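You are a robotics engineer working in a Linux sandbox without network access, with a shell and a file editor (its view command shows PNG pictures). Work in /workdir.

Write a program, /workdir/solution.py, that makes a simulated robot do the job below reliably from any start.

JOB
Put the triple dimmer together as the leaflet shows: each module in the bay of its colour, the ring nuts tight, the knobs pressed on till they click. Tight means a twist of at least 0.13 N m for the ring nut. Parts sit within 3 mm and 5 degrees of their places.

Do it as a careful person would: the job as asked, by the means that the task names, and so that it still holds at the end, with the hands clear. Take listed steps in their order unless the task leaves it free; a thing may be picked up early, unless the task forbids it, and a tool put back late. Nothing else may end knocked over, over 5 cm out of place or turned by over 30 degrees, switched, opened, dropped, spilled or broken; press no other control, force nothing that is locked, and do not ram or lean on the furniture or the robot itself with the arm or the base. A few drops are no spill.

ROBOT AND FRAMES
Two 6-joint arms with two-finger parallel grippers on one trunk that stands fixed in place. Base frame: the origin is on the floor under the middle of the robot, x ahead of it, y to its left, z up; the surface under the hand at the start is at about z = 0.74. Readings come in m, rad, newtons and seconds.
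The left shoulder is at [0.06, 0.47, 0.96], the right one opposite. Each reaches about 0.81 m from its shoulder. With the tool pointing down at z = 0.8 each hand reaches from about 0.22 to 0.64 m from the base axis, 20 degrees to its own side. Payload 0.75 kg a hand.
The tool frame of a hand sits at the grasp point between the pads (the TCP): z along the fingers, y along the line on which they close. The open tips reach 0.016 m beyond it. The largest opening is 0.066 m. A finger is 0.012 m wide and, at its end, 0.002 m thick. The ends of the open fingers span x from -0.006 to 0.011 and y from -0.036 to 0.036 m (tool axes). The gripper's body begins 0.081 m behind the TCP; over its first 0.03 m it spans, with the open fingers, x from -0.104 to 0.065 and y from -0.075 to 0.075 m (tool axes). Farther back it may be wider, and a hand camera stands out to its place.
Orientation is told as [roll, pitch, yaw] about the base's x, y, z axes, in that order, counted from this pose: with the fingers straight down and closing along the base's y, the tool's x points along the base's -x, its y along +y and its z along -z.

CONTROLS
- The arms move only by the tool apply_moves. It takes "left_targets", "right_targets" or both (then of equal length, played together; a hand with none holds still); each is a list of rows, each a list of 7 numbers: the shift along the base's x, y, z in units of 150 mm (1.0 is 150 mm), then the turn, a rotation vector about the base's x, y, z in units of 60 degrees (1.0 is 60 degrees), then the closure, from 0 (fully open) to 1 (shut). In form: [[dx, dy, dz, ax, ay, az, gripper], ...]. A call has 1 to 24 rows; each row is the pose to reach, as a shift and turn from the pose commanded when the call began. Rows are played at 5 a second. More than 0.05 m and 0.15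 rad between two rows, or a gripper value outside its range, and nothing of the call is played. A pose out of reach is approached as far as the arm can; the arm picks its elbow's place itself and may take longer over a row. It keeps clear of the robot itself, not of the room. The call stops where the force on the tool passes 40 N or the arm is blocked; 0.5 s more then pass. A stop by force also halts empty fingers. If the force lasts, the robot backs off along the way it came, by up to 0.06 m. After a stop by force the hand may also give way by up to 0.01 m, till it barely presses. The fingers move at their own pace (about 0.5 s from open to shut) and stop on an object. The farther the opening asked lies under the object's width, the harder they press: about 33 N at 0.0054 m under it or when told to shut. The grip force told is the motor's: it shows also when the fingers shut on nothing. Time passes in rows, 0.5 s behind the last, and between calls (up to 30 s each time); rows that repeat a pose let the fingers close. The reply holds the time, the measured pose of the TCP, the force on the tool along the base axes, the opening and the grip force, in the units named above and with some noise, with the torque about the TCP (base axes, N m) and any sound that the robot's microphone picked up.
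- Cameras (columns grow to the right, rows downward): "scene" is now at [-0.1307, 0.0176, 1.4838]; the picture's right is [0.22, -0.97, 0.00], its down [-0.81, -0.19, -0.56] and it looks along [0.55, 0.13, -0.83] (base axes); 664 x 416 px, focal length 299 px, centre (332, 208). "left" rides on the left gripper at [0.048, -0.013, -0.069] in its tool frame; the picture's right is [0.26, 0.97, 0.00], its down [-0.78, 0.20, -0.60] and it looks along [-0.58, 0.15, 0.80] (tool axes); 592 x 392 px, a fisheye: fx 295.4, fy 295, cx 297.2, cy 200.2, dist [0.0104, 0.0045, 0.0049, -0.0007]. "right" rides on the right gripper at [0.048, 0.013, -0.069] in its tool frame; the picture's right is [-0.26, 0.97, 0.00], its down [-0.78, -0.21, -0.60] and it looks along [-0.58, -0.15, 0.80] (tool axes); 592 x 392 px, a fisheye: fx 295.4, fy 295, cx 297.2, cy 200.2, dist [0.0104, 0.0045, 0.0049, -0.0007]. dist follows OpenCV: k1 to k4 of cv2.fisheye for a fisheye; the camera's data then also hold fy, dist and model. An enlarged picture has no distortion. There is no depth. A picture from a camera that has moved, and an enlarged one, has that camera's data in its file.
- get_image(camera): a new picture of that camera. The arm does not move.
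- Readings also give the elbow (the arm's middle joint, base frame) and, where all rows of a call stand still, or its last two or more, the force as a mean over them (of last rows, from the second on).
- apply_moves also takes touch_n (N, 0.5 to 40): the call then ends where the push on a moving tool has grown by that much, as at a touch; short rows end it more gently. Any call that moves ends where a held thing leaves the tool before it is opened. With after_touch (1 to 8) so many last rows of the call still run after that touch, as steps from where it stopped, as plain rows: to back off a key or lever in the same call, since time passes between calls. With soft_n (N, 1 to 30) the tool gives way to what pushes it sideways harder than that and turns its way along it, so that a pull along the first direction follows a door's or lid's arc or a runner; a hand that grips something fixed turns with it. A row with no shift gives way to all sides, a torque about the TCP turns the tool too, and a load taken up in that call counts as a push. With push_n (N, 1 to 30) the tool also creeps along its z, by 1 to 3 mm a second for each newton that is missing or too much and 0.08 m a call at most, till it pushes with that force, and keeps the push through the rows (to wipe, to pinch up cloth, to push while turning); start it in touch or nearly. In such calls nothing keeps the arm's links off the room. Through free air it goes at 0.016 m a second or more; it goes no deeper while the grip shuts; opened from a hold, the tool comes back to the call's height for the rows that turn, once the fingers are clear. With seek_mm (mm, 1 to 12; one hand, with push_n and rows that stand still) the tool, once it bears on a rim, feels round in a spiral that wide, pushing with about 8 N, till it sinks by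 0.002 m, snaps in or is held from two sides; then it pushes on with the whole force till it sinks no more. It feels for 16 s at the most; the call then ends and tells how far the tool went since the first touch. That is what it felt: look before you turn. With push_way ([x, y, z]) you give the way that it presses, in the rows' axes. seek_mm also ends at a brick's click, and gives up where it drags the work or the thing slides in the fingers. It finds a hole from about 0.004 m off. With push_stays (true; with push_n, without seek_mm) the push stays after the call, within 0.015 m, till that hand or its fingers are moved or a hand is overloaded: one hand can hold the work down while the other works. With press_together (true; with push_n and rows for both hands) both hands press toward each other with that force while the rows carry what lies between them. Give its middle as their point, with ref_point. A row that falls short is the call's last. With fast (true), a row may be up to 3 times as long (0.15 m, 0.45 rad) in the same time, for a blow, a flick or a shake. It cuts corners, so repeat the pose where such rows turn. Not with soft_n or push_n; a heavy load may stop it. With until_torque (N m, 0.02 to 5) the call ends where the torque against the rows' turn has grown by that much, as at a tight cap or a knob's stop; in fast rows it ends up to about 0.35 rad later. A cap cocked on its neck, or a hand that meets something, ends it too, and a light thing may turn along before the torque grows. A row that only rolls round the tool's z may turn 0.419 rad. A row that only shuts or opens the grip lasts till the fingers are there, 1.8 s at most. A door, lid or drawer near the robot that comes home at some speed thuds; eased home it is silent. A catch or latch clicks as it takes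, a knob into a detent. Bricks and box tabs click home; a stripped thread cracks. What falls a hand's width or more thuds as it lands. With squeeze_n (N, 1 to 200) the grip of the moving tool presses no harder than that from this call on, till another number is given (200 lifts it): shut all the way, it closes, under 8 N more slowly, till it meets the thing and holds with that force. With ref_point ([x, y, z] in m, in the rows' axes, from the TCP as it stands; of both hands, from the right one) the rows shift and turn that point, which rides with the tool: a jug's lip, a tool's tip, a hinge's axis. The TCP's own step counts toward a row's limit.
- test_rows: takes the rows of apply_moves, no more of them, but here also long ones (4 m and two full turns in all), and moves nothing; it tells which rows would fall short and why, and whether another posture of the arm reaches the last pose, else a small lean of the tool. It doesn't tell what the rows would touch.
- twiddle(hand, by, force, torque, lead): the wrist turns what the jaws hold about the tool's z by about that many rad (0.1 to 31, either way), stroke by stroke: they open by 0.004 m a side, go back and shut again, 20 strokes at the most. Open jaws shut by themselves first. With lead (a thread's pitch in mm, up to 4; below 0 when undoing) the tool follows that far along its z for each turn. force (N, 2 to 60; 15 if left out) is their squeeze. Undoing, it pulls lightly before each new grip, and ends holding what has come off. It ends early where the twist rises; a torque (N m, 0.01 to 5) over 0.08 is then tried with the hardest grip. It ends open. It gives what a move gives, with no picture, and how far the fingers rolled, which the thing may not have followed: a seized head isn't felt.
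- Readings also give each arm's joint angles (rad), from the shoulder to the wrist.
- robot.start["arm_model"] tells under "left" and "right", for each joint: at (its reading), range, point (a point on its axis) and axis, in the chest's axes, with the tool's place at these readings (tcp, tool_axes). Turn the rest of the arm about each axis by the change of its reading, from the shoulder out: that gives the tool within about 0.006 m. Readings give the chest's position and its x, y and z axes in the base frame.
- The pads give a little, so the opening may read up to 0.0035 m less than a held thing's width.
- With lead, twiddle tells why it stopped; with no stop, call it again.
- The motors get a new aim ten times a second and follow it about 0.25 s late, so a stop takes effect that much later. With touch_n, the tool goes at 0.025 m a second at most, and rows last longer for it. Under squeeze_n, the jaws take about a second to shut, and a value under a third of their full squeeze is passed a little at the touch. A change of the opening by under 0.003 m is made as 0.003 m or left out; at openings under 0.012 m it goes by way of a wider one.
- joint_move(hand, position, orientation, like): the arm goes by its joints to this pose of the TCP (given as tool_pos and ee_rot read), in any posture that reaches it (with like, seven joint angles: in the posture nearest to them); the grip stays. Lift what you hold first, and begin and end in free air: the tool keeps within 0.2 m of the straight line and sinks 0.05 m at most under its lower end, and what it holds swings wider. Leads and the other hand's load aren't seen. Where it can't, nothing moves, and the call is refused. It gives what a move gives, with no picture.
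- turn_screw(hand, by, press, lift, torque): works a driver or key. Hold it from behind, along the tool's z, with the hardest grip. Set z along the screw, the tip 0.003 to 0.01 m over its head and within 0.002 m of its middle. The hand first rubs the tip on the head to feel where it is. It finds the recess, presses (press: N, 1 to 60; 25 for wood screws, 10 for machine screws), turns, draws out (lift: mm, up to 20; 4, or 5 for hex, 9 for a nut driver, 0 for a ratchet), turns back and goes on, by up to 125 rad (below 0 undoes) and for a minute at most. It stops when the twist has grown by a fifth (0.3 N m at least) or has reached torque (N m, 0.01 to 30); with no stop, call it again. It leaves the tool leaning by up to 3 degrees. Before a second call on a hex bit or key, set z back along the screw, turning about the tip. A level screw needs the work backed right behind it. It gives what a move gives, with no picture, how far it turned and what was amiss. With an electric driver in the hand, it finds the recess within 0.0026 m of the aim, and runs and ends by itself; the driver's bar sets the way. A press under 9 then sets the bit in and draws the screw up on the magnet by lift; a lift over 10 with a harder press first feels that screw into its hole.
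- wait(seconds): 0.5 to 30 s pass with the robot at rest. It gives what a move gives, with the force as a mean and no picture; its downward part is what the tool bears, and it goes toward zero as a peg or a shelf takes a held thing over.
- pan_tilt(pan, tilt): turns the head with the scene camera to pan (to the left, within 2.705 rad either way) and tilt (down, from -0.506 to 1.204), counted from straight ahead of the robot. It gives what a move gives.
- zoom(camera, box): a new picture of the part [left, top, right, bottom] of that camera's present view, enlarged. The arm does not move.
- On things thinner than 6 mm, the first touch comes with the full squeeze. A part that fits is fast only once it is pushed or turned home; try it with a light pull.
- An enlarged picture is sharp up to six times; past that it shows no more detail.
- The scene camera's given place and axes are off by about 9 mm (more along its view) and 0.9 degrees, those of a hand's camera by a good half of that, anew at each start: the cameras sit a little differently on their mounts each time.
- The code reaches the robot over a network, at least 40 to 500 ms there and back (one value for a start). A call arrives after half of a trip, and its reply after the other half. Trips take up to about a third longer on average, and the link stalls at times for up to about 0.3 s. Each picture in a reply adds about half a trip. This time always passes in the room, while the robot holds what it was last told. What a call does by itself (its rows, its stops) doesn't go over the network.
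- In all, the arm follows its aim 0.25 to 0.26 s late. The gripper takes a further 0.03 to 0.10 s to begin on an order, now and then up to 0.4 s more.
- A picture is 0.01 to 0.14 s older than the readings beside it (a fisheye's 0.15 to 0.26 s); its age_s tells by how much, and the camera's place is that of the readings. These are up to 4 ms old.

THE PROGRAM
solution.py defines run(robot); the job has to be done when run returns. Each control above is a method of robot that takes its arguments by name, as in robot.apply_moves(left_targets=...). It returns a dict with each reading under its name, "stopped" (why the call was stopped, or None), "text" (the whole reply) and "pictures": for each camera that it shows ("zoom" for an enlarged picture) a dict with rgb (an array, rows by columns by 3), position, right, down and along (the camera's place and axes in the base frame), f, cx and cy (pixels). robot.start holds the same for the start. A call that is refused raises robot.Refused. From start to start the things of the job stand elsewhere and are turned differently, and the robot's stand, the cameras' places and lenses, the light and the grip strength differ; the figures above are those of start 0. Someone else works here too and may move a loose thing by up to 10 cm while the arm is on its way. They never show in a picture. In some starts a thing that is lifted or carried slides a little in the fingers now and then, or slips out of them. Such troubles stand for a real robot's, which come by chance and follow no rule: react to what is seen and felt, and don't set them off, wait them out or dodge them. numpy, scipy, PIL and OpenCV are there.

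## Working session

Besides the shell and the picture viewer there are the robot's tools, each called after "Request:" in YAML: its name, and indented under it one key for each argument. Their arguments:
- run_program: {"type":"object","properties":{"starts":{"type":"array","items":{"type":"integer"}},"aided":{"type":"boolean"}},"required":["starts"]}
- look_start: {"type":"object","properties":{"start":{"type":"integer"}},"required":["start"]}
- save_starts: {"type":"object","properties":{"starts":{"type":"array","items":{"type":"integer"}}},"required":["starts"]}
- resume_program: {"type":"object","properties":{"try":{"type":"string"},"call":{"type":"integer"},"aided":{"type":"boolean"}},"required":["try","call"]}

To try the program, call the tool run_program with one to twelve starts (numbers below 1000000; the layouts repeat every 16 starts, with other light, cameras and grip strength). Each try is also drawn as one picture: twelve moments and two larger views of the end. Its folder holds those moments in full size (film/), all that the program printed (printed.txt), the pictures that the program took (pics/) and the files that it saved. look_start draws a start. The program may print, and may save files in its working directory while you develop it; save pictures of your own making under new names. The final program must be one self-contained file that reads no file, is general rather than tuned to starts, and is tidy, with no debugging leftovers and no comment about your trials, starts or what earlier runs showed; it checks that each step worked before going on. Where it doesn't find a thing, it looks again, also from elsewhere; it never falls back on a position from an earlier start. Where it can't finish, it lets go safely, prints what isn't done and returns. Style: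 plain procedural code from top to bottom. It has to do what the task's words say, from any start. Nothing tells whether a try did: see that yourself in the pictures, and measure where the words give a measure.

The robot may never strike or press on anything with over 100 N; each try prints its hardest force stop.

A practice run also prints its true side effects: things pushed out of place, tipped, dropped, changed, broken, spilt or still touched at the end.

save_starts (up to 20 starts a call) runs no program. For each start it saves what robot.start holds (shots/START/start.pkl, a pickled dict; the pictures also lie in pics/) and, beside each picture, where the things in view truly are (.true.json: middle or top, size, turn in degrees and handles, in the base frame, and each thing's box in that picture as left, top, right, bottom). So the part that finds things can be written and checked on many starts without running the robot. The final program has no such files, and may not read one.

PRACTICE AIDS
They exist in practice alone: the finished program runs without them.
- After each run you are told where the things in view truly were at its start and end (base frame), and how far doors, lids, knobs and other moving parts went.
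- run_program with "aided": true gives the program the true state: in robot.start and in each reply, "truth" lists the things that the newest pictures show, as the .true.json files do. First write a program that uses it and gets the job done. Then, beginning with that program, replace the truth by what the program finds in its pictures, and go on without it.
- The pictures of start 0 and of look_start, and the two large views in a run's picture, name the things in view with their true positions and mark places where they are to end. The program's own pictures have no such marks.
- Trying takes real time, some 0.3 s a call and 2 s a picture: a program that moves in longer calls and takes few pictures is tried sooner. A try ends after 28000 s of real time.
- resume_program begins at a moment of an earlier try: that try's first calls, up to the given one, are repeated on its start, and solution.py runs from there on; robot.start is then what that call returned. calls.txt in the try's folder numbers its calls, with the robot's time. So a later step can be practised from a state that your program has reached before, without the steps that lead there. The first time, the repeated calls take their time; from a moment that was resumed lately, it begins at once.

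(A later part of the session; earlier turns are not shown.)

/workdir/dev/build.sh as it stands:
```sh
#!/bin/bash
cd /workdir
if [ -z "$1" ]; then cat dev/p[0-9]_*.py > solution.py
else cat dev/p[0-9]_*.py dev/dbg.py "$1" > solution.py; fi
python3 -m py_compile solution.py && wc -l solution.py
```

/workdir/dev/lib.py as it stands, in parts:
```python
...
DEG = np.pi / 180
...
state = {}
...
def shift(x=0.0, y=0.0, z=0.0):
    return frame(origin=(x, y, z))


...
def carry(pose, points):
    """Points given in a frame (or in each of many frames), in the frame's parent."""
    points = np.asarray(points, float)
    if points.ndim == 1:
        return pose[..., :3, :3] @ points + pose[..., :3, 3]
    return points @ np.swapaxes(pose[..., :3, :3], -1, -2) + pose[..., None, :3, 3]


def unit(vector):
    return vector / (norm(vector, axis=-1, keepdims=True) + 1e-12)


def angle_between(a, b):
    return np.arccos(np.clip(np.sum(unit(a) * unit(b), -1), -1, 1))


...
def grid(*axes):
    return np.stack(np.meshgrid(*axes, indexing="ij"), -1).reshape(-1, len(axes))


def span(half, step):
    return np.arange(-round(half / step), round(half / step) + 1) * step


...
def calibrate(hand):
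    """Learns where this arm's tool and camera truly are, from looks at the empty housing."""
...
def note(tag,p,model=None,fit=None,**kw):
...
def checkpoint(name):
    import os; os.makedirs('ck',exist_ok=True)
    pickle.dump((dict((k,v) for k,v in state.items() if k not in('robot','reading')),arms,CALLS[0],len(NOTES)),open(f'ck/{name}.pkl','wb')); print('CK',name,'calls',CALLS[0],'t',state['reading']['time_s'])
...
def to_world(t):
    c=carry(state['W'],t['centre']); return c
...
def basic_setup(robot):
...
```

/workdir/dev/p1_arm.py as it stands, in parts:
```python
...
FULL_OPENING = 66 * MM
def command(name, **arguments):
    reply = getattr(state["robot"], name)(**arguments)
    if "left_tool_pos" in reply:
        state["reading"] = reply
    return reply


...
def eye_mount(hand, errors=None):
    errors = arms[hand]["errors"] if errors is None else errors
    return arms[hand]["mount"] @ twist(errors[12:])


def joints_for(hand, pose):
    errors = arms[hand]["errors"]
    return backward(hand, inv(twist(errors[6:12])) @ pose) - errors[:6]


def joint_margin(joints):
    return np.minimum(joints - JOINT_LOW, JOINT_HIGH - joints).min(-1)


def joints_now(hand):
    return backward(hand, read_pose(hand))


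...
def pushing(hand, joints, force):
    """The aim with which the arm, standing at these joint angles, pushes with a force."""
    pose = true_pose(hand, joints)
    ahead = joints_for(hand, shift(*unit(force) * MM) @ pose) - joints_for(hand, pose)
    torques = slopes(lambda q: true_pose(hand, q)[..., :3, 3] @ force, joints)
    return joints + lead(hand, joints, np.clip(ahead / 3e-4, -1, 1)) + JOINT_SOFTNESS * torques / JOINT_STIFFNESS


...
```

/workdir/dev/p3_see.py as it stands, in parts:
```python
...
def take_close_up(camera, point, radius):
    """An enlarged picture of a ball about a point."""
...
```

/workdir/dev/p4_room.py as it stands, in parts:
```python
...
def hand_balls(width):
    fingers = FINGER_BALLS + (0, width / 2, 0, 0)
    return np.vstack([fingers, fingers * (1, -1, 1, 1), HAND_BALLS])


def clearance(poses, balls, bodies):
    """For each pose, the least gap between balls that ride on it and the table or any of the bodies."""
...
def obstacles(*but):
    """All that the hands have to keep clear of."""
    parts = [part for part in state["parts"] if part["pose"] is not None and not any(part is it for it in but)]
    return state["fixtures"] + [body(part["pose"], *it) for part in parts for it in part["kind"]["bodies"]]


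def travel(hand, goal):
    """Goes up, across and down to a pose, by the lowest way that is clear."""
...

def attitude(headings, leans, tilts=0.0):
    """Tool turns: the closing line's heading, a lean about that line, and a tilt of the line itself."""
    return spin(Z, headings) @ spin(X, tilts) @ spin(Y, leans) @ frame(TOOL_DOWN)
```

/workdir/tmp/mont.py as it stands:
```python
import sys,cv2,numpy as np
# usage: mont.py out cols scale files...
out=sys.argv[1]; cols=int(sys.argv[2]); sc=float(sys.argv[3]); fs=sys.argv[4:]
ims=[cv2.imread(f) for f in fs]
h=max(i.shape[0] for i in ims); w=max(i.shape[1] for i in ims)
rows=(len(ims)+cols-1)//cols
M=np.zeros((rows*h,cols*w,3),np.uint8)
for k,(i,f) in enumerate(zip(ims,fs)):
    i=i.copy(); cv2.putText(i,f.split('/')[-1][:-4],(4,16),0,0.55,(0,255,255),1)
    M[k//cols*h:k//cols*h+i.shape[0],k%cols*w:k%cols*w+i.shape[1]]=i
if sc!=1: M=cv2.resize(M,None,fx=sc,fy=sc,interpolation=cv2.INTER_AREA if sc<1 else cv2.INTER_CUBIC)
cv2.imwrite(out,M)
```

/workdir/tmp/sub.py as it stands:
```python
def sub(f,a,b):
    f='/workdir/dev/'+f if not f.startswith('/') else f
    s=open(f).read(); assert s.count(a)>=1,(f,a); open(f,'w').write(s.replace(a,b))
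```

Request:
resume_program:
  try: "023_start23"
  call: 366
  aided: true

```text
start 23: the program ran to its end; ended at 842 s after 60 calls; force stops 1, the hardest at 42 N; side effects: none; picture: runs/024_start23/film.png
truly, at the start (base frame, m): blue dimmer module middle [0.505, 0.029, 0.778], turned 65.0 degrees; red dimmer module middle [0.421, 0.091, 0.778], turned -102.0 degrees; green dimmer module middle [0.313, 0.129, 0.778], turned 48.0 degrees; insulating shield middle [0.395, -0.255, 0.762], turned -90.0 degrees; brass face plate middle [0.495, -0.255, 0.762], turned -90.0 degrees; ring nut middle [0.367, 0.253, 0.756], turned -164.0 degrees; ring nut middle [0.327, 0.216, 0.756], turned 160.0 degrees; ring nut middle [0.487, 0.075, 0.756], turned 109.0 degrees; brass knob middle [0.508, 0.196, 0.764], turned 75.0 degrees; brass knob middle [0.517, -0.05, 0.764], turned -58.0 degrees; brass knob middle [0.56, 0.09, 0.764], turned -82.0 degrees; dimmer housing middle [0.43, -0.03, 0.767], turned -90.0 degrees; dimmer board middle [0.44, -0.03, 0.75], turned -90.0 degrees; grey t-shirt middle [0.402, 0.498, 0.781], its own corners (two of the hem, then the upper outer ends) [[0.534, 0.497, 0.743], [0.387, 0.474, 0.742], [0.499, 0.603, 0.741], [0.487, 0.432, 0.741]], the middle of its top edge [0.273, 0.523, 0.747], 13% lying open; leaflet middle [0.743, 0.073, 0.873], turned -79.0 degrees
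truly, at the end (base frame, m): red dimmer module middle [0.429, -0.028, 0.782], turned -90.0 degrees; green dimmer module middle [0.429, -0.079, 0.782], turned -90.0 degrees; insulating shield middle [0.429, -0.029, 0.783], turned -90.0 degrees; brass face plate middle [0.429, -0.029, 0.786], turned -89.0 degrees; ring nut middle [0.366, 0.254, 0.756], turned -164.0 degrees; ring nut middle [0.326, 0.217, 0.756], turned 160.0 degrees; brass knob middle [0.428, 0.022, 0.801], turned -145.0 degrees; brass knob middle [0.516, -0.049, 0.764], turned -58.0 degrees; brass knob middle [0.559, 0.091, 0.764], turned -82.0 degrees; dimmer housing middle [0.429, -0.029, 0.767], turned -90.0 degrees; dimmer board middle [0.439, -0.029, 0.75], turned -90.0 degrees; leaflet middle [0.743, 0.073, 0.873], turned -79.0 degrees
amount asked; the commanded pose is now the measured one']
wait t 756.6 q6 0.186 aim 0.191 tq 0.05 F [-3.9, 4.6, -0.1] w 0.0183 33.0 tool [ 2.6 -0.5 20.4] nut ([-1.0, 51.0, 40.0], 86.0, 0) 
crank t 759.8 q6 0.763 aim 0.784 tq -0.10 F [-1.6, 1.9, -4.6] w 0.0189 32.9 tool [ 1.5 -1.5 20.3] nut ([-1.0, 51.0, 40.0], 75.0, 0) 
crank t 763.0 q6 1.331 aim 1.363 tq -0.17 F [3.8, -5.5, -2.8] w 0.0189 33.6 tool [-1.  -2.6 20.2] nut ([-0.0, 51.0, 40.0], 72.0, 0) 
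crank t 766.1 q6 1.889 aim 1.934 tq -0.28 F [3.4, -5.9, 0.1] w 0.0186 32.6 tool [-5.6 -2.1 19.9] nut ([-0.0, 51.0, 40.0], 72.0, 0) 
0.07196896365610679 [ 0.5574  0.8568  1.1923 -0.036   1.1184 -0.0169] [ 0.8908  1.0306  0.7197 -0.0365  1.4164  2.7608]
  look before q 0.78 [-0.2  1.   0.9] [ 0.2 -0.2 -0. ]
   at 0 err [-1.   0.6 -0.8] [2.1 6.1 0. ] F [-6.0, 4.0, 2.1]  
  grip 0.0279 32.9 []
   at 30 err [-0.2  0.  -2. ] [-0.5  1.8 -1.9] F [-0.2, -0.7, -3.0]  
  look held q 0.82 [ 0.4 -0.1  1.3] [ 0.3 -0.4 -0. ]
  look held2 q 0.85 [ 1.2 -0.9 -0.1] [-0.   0.1  0. ]
inhand [ 2.4  0.9 21.8] [-0.0006 -0.0078 -1.    ]
   at 30 err [ 0.2 -0.6 -0.8] [-1.2 -1.9  5.9] F [9.0, -11.3, -1.0]  
   at 24 err [ 0.1  2.  -3.7] [ 8.3  6.8 -4.6] F [-2.3, 1.5, 0.3]  
   at 18 err [0.6 0.6 1.6] [-5.9 -3.7  5.4] F [9.3, -12.0, -1.3]  
   at 14 err [ 1.5 -0.6  5.5] [-11.7  -8.9   0.6] F [-1.4, 2.2, 1.3]  
   at 10 err [ 1. -0.  3.] [-5.3 -5.8  0.8] F [-6.8, 8.4, 0.5]  
CK knob_on calls 405 t 818.1
2 F [4.9, -5.3, 1.5] [0.9 1.8 7.9] ('brass knob', 'rel', [-1.0, 52.0, 56.0], -145.0, 0, {}) []
5 F [4.9, -5.6, 5.2] [0.1 2.1 2.8] ('brass knob', 'rel', [-2.0, 52.0, 50.0], -145.0, 0, {}) []
8 F [0.7, -0.7, 11.6] [0.2 2.1 2.6] ('brass knob', 'rel', [-2.0, 52.0, 50.0], -145.0, 0, {}) []
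12 F [2.9, -3.6, 15.9] [0.1 2.1 1.5] ('brass knob', 'rel', [-2.0, 52.0, 49.0], -145.0, 0, {}) ['heard: snap']
16 F [5.2, -7.1, 18.6] [ 0.   2.3 -1.1] ('brass knob', 'rel', [-2.0, 52.0, 49.0], -145.0, 0, {}) []
20 F [4.3, -5.0, 24.7] [-0.   2.9 -4.6] ('brass knob', 'rel', [-2.0, 52.0, 49.0], -145.0, 0, {}) []
25 F [6.4, -8.7, 34.9] [-0.   3.1 -4.6] ('brass knob', 'rel', [-2.0, 52.0, 49.0], -145.0, 0, {}) []
30 F [-1.9, 4.3, -0.5] [-0.4  2.8 -4.5] ('brass knob', 'rel', [-2.0, 52.0, 49.0], -145.0, 0, {}) ['stops so far: 1, the hardest at 42 N', 'stopped in row 3 (left hand): the force on the tool passed its limit at 42 N (the readings are from after the stop); the commanded pose is now the measured one']
('brass knob', 'rel', [-2.0, 52.0, 49.0], -145.0, 0, {})
```

```bash
cd /workdir; head -n 14 runs/024_start23/printed.txt | cut -c1-330
```

```text
  grip 0.0183 33.1 []
undo t 750.1 q6 -0.985 aim -0.994 tq 0.04 F [6.3, -9.1, -2.2] w 0.0183 33.4 tool [ 2.3  2.1 20.4] nut ([-2.0, 52.0, 40.0], 147.0, 0) 
until t 754.7 q6 0.191 aim 0.191 tq 0.08 F [-4.3, 5.9, 0.7] w 0.0183 32.9 tool [ 2.6 -0.5 20.4] nut ([-1.0, 51.0, 40.0], 86.0, 0) ['stopped in row 11 (left hand): the torque grew by the amount asked; the commanded pose is now the measured one']
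wait t 756.6 q6 0.186 aim 0.191 tq 0.05 F [-3.9, 4.6, -0.1] w 0.0183 33.0 tool [ 2.6 -0.5 20.4] nut ([-1.0, 51.0, 40.0], 86.0, 0) 
crank t 759.8 q6 0.763 aim 0.784 tq -0.10 F [-1.6, 1.9, -4.6] w 0.0189 32.9 tool [ 1.5 -1.5 20.3] nut ([-1.0, 51.0, 40.0], 75.0, 0) 
crank t 763.0 q6 1.331 aim 1.363 tq -0.17 F [3.8, -5.5, -2.8] w 0.0189 33.6 tool [-1.  -2.6 20.2] nut ([-0.0, 51.0, 40.0], 72.0, 0) 
crank t 766.1 q6 1.889 aim 1.934 tq -0.28 F [3.4, -5.9, 0.1] w 0.0186 32.6 tool [-5.6 -2.1 19.9] nut ([-0.0, 51.0, 40.0], 72.0, 0) 
0.07196896365610679 [ 0.5574  0.8568  1.1923 -0.036   1.1184 -0.0169] [ 0.8908  1.0306  0.7197 -0.0365  1.4164  2.7608]
  look before q 0.78 [-0.2  1.   0.9] [ 0.2 -0.2 -0. ]
   at 0 err [-1.   0.6 -0.8] [2.1 6.1 0. ] F [-6.0, 4.0, 2.1]  
  grip 0.0279 32.9 []
   at 30 err [-0.2  0.  -2. ] [-0.5  1.8 -1.9] F [-0.2, -0.7, -3.0]  
  look held q 0.82 [ 0.4 -0.1  1.3] [ 0.3 -0.4 -0. ]
  look held2 q 0.85 [ 1.2 -0.9 -0.1] [-0.   0.1  0. ]
```

```bash
cd /workdir
cat dev/e4.py; python3 tmp/mont.py tmp/m.png 4 0.55 runs/013_start2/n/00[02-8].jpg; python3 - <<'EOF'
import cv2; print(cv2.imread('/workdir/runs/013_start2/n/003.jpg').shape, cv2.imread('/workdir/runs/013_start2/n/030.jpg').shape)
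EOF
nproc; free -g | head -2
```

```text
def run(robot):
    t0=time.time()
    state.update(robot=robot, reading=robot.start, start=robot.start, scene_fix=np.eye(4), fixtures=[], parts=[])
    for h in HANDS: set_up_arm(h, robot.start)
    for h in HANDS: park(h)
    housing,ov,close=find_housing(); state['housing']=housing
    note('overview',ov,BOARD,dict(pose=housing,quality=0),housing=housing); note('housing',close,HOUSING,dict(pose=housing,quality=0))
    truth=list(robot.start['truth'])
    truth+=[t for t in command('get_image',camera='scene')['truth'] if min(norm(np.subtract(t['centre'],u['centre'])) for u in truth)>.005]
    print(len(truth),'things')
    TH=[t for t in truth if t['name']=='insulating shield'][0]['centre']+np.array([.035,.225,0]); W=housing@inv(shift(TH[0],TH[1],.752))
    print('housing',mm(housing[:3,3]-[*TH[:2],.752]),dg(heading(housing[:3,0])),'fix',mm(untwist(state['scene_fix'])))
    for x in(-.12,.1):
        for y in(-.2,0,.18,.36):
            note('tile',take_close_up('scene',carry(housing,(x,y,0)),.1),W=W)
    state['fixtures']=[body(housing,(*BOARD_HALF,6),(*BOARD_MIDDLE,-6)),body(housing@shift(.178,0,-.012)@spin(Y,25*DEG),(100,400,160),(100,0,160)),body(housing,(250,150,60),(0,600,48))]
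    for h in HANDS[::-1]:
        ok=calibrate(h); e=arms[h]['errors']; print(h,ok,dg(e[:6]),mm(e[6:9]),dg(e[9:12]),mm(e[12:15]),dg(e[15:]),round(time.time()-t0))
        if h=='right': park(h)
    T=[t for t in truth if any(k in t['name'] for k in('module','knob','nut'))]
    T.sort(key=lambda t:-t['centre'][1])
    cur='left'
    for t in T:
        c=carry(W,t['centre']); h='left' if c[1]>-.0 else 'right'
        if h!=cur: park(cur); cur=h
        A=grid(span(np.pi,15*DEG),span(45*DEG,15*DEG),[0.],[.13,.16]); tools=attitude(*A[:,:3].T); eyes=tools@eye_mount(h)
        sight=carry(eyes,unit(np.array([0,-.2,1])))-eyes[:,:3,3]; tools[:,:3,3]=c-A[:,3:]*sight-eyes[:,:3,3]
        q=joints_for(h,tools); good=(joint_margin(q)>.03)&(sight[:,2]<-.55)&(clearance(tools,hand_balls(.066),obstacles())>.015)&(tools[:,2,3]>.83)
        cost=np.where(good,sight[:,2]*2+.3*np.abs(q-joints_now(h)).max(1)+A[:,3]*10,1e9)
        for k in range(2):
            i=cost.argmin()
            if cost[i]>1e8: print('no view',t['name']); break
            travel(h,tools[i]); e=tools[i,:3,3]-tool_now(h)[:3,3]
            p=take_close_up(h,c,.045); note(t['name'],p,W=W,thing=t)
            cost+=3*np.exp(-(angle_between(sight,sight[i])/.5)**2)
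    print('real',round(time.time()-t0))
(416, 664, 3) (592, 592, 3)
2
               total        used        free      shared  buff/cache   available
Mem:               3           0           3           0           0           3
```

View /workdir/tmp/m.png

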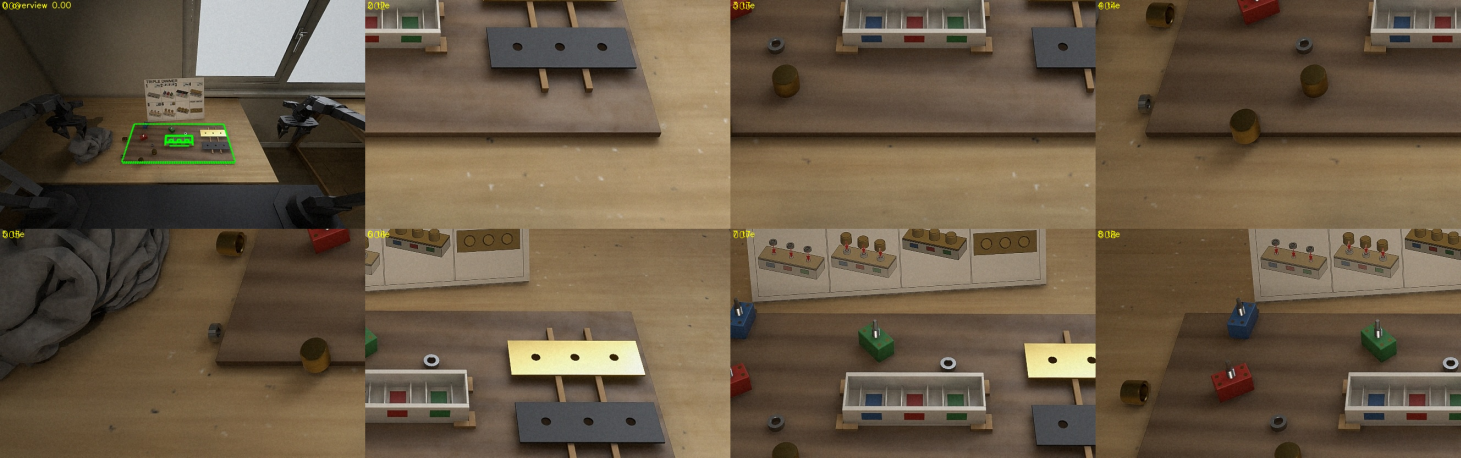

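```bash
cd /workdir; cat tmp/truth.txt | head -30 | cut -c1-260; python3 - <<'EOF'
import sys; sys.path.insert(0,'tmp')
from sub import sub
sub('p4_room.py','''def attitude(''','''def viewpoints(hand, point, distances=(0.14, 0.18, 0.23)):
    """Tool poses from which the hand's camera sees a point, their lines of sight and what each costs."""
    options = grid(span(np.pi, 15 * DEG)[1:], span(45 * DEG, 15 * DEG), distances)
    tools = attitude(options[:, 0], options[:, 1])
    eyes = tools @ eye_mount(hand)
    sight = eyes[:, :3, :3] @ unit(np.array([0, -0.25, 1]))
    tools[:, :3, 3] = point - options[:, 2:] * sight - eyes[:, :3, 3]
    joints = joints_for(hand, tools)
    good = (joint_margin(joints) > 0.03) & (sight[:, 2] < -0.55) & (tools[:, 2, 3] > point[2] + 0.045)
    good[good] = clearance(tools[good], hand_balls(FULL_OPENING), obstacles()) > 0.02
    cost = 2 * sight[:, 2] + 10 * options[:, 2] + 0.25 * np.abs(joints - joints_now(hand)).max(1)
    return tools[good], sight[good], cost[good]


def attitude(''')
EOF
cat > dev/e4.py <<'EOF'
def run(robot):
    t0=time.time(); basic_setup(robot); housing=state['housing']; W=state['W']; truth=state['truth']
    for x in(-.1,.11):
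        for y in(-.19,.21):
            note('tile',take_close_up('scene',carry(housing,(x,y,0)),.15),W=W,housing=housing)
    truth+=[t for t in command('get_image',camera='scene')['truth'] if min(norm(np.subtract(t['centre'],u['centre'])) for u in truth)>.005]
    pickle.dump(dict(truth=truth,W=W,housing=housing,fix=state['scene_fix']),open('truth.pkl','wb'))
    T=[t for t in truth if any(k in t['name'] for k in('module','knob','nut'))]
    odd=[t for t in T if t['tilt']>5 or t['centre'][2]<.75]
    if not odd or not CLOSE: return
    state['parts']=[dict(pose=shift(*to_world(t)),kind=dict(bodies=[((28,28),)])) for t in T]
    h='left'; calibrate(h); checkpoint('cal')
    for t in sorted(odd+[t for t in T if 'nut' in t['name'] and t not in odd][:1],key=lambda t:-t['centre'][1]):
        c=to_world(t); tools,sight,cost=viewpoints(h,c)
        for k in range(2 if len(tools) else 0):
            i=cost.argmin(); travel(h,tools[i])
            note(t['name'],take_close_up(h,c,.045),W=W,thing=t,housing=housing)
            cost=cost+3*np.exp(-(angle_between(sight,sight[i])/.5)**2)
    print(len(T),len(odd),'real',round(time.time()-t0))
CLOSE=True
EOF
dev/build.sh dev/e4.py
```

```text
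--- 0
   blue dimmer module [0.246, 0.187, 0.753] [0.026, 0.044, 0.053] yaw 3.0 tilt 90 [0.74, 0.766]
   brass face plate [0.495, -0.255, 0.762] [0.168, 0.058, 0.003] yaw -90.0 tilt 0 [0.761, 0.764]
   brass knob [0.369, 0.254, 0.764] [0.03, 0.03, 0.024] yaw -150.0 tilt 0 [0.752, 0.776]
   brass knob [0.497, 0.163, 0.764] [0.03, 0.03, 0.024] yaw -170.0 tilt 0 [0.752, 0.776]
   brass knob [0.622, 0.22, 0.754] [0.03, 0.03, 0.024] yaw -90.0 tilt 92 [0.736, 0.773]
   dimmer board [0.44, -0.03, 0.75] [0.64, 0.3, 0.021] yaw -90.0 tilt 0 [0.74, 0.761]
   dimmer housing [0.43, -0.03, 0.767] [0.168, 0.058, 0.03] yaw -90.0 tilt 0 [0.752, 0.782]
   green dimmer module [0.498, 0.312, 0.773] [0.026, 0.044, 0.053] yaw -27.0 tilt 18 [0.739, 0.806]
   grey t-shirt [0.403, 0.498, 0.781] None yaw None tilt None None
   insulating shield [0.395, -0.255, 0.762] [0.168, 0.058, 0.003] yaw -90.0 tilt 0 [0.761, 0.764]
   leaflet [0.732, -0.145, 0.873] [0.42, 0.193, 0.265] yaw -92.0 tilt 0 [0.74, 1.005]
   red dimmer module [0.543, 0.08, 0.778] [0.026, 0.044, 0.053] yaw -127.0 tilt 0 [0.752, 0.805]
   ring nut [0.445, 0.132, 0.756] [0.02, 0.019, 0.008] yaw -15.0 tilt 0 [0.752, 0.76]
   ring nut [0.551, -0.001, 0.756] [0.02, 0.019, 0.008] yaw -134.0 tilt 0 [0.752, 0.76]
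   ring nut [0.575, 0.283, 0.756] [0.02, 0.019, 0.008] yaw -86.0 tilt 0 [0.752, 0.76]
--- 1
   blue dimmer module [0.611, 0.279, 0.773] [0.026, 0.044, 0.053] yaw -81.0 tilt 23 [0.74, 0.806]
   brass face plate [0.495, -0.205, 0.762] [0.168, 0.058, 0.003] yaw -90.0 tilt 0 [0.761, 0.764]
   brass knob [0.306, -0.11, 0.764] [0.03, 0.03, 0.024] yaw 168.0 tilt 0 [0.752, 0.776]
   brass knob [0.445, 0.178, 0.764] [0.03, 0.03, 0.024] yaw -85.0 tilt 0 [0.752, 0.776]
   brass knob [0.584, 0.017, 0.764] [0.03, 0.03, 0.024] yaw 4.0 tilt 0 [0.752, 0.776]
   dimmer board [0.44, 0.02, 0.75] [0.64, 0.3, 0.021] yaw -90.0 tilt 0 [0.74, 0.761]
   dimmer housing [0.43, 0.02, 0.767] [0.168, 0.058, 0.03] yaw -90.0 tilt 0 [0.752, 0.782]
   green dimmer module [0.569, 0.101, 0.778] [0.026, 0.044, 0.053] yaw -131.0 tilt 0 [0.752, 0.805]
   insulating shield [0.395, -0.205, 0.762] [0.168, 0.058, 0.003] yaw -90.0 tilt 0 [0.761, 0.764]
   red dimmer module [0.391, 0.254, 0.778] [0.026, 0.044, 0.053] yaw -110.0 tilt 0 [0.752, 0.805]
   ring nut [0.373, 0.153, 0.756] [0.02, 0.019, 0.008] yaw -103.0 tilt 0 [0.752, 0.76]
   ring nut [0.563, 0.16, 0.756] [0.02, 0.019, 0.008] yaw 124.0 tilt 0 [0.752, 0.76]
   ring nut [0.575, 0.321, 0.756] [0.02, 0.019, 0.008] yaw -84.0 tilt 0 [0.752, 0.76]
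846 solution.py
```

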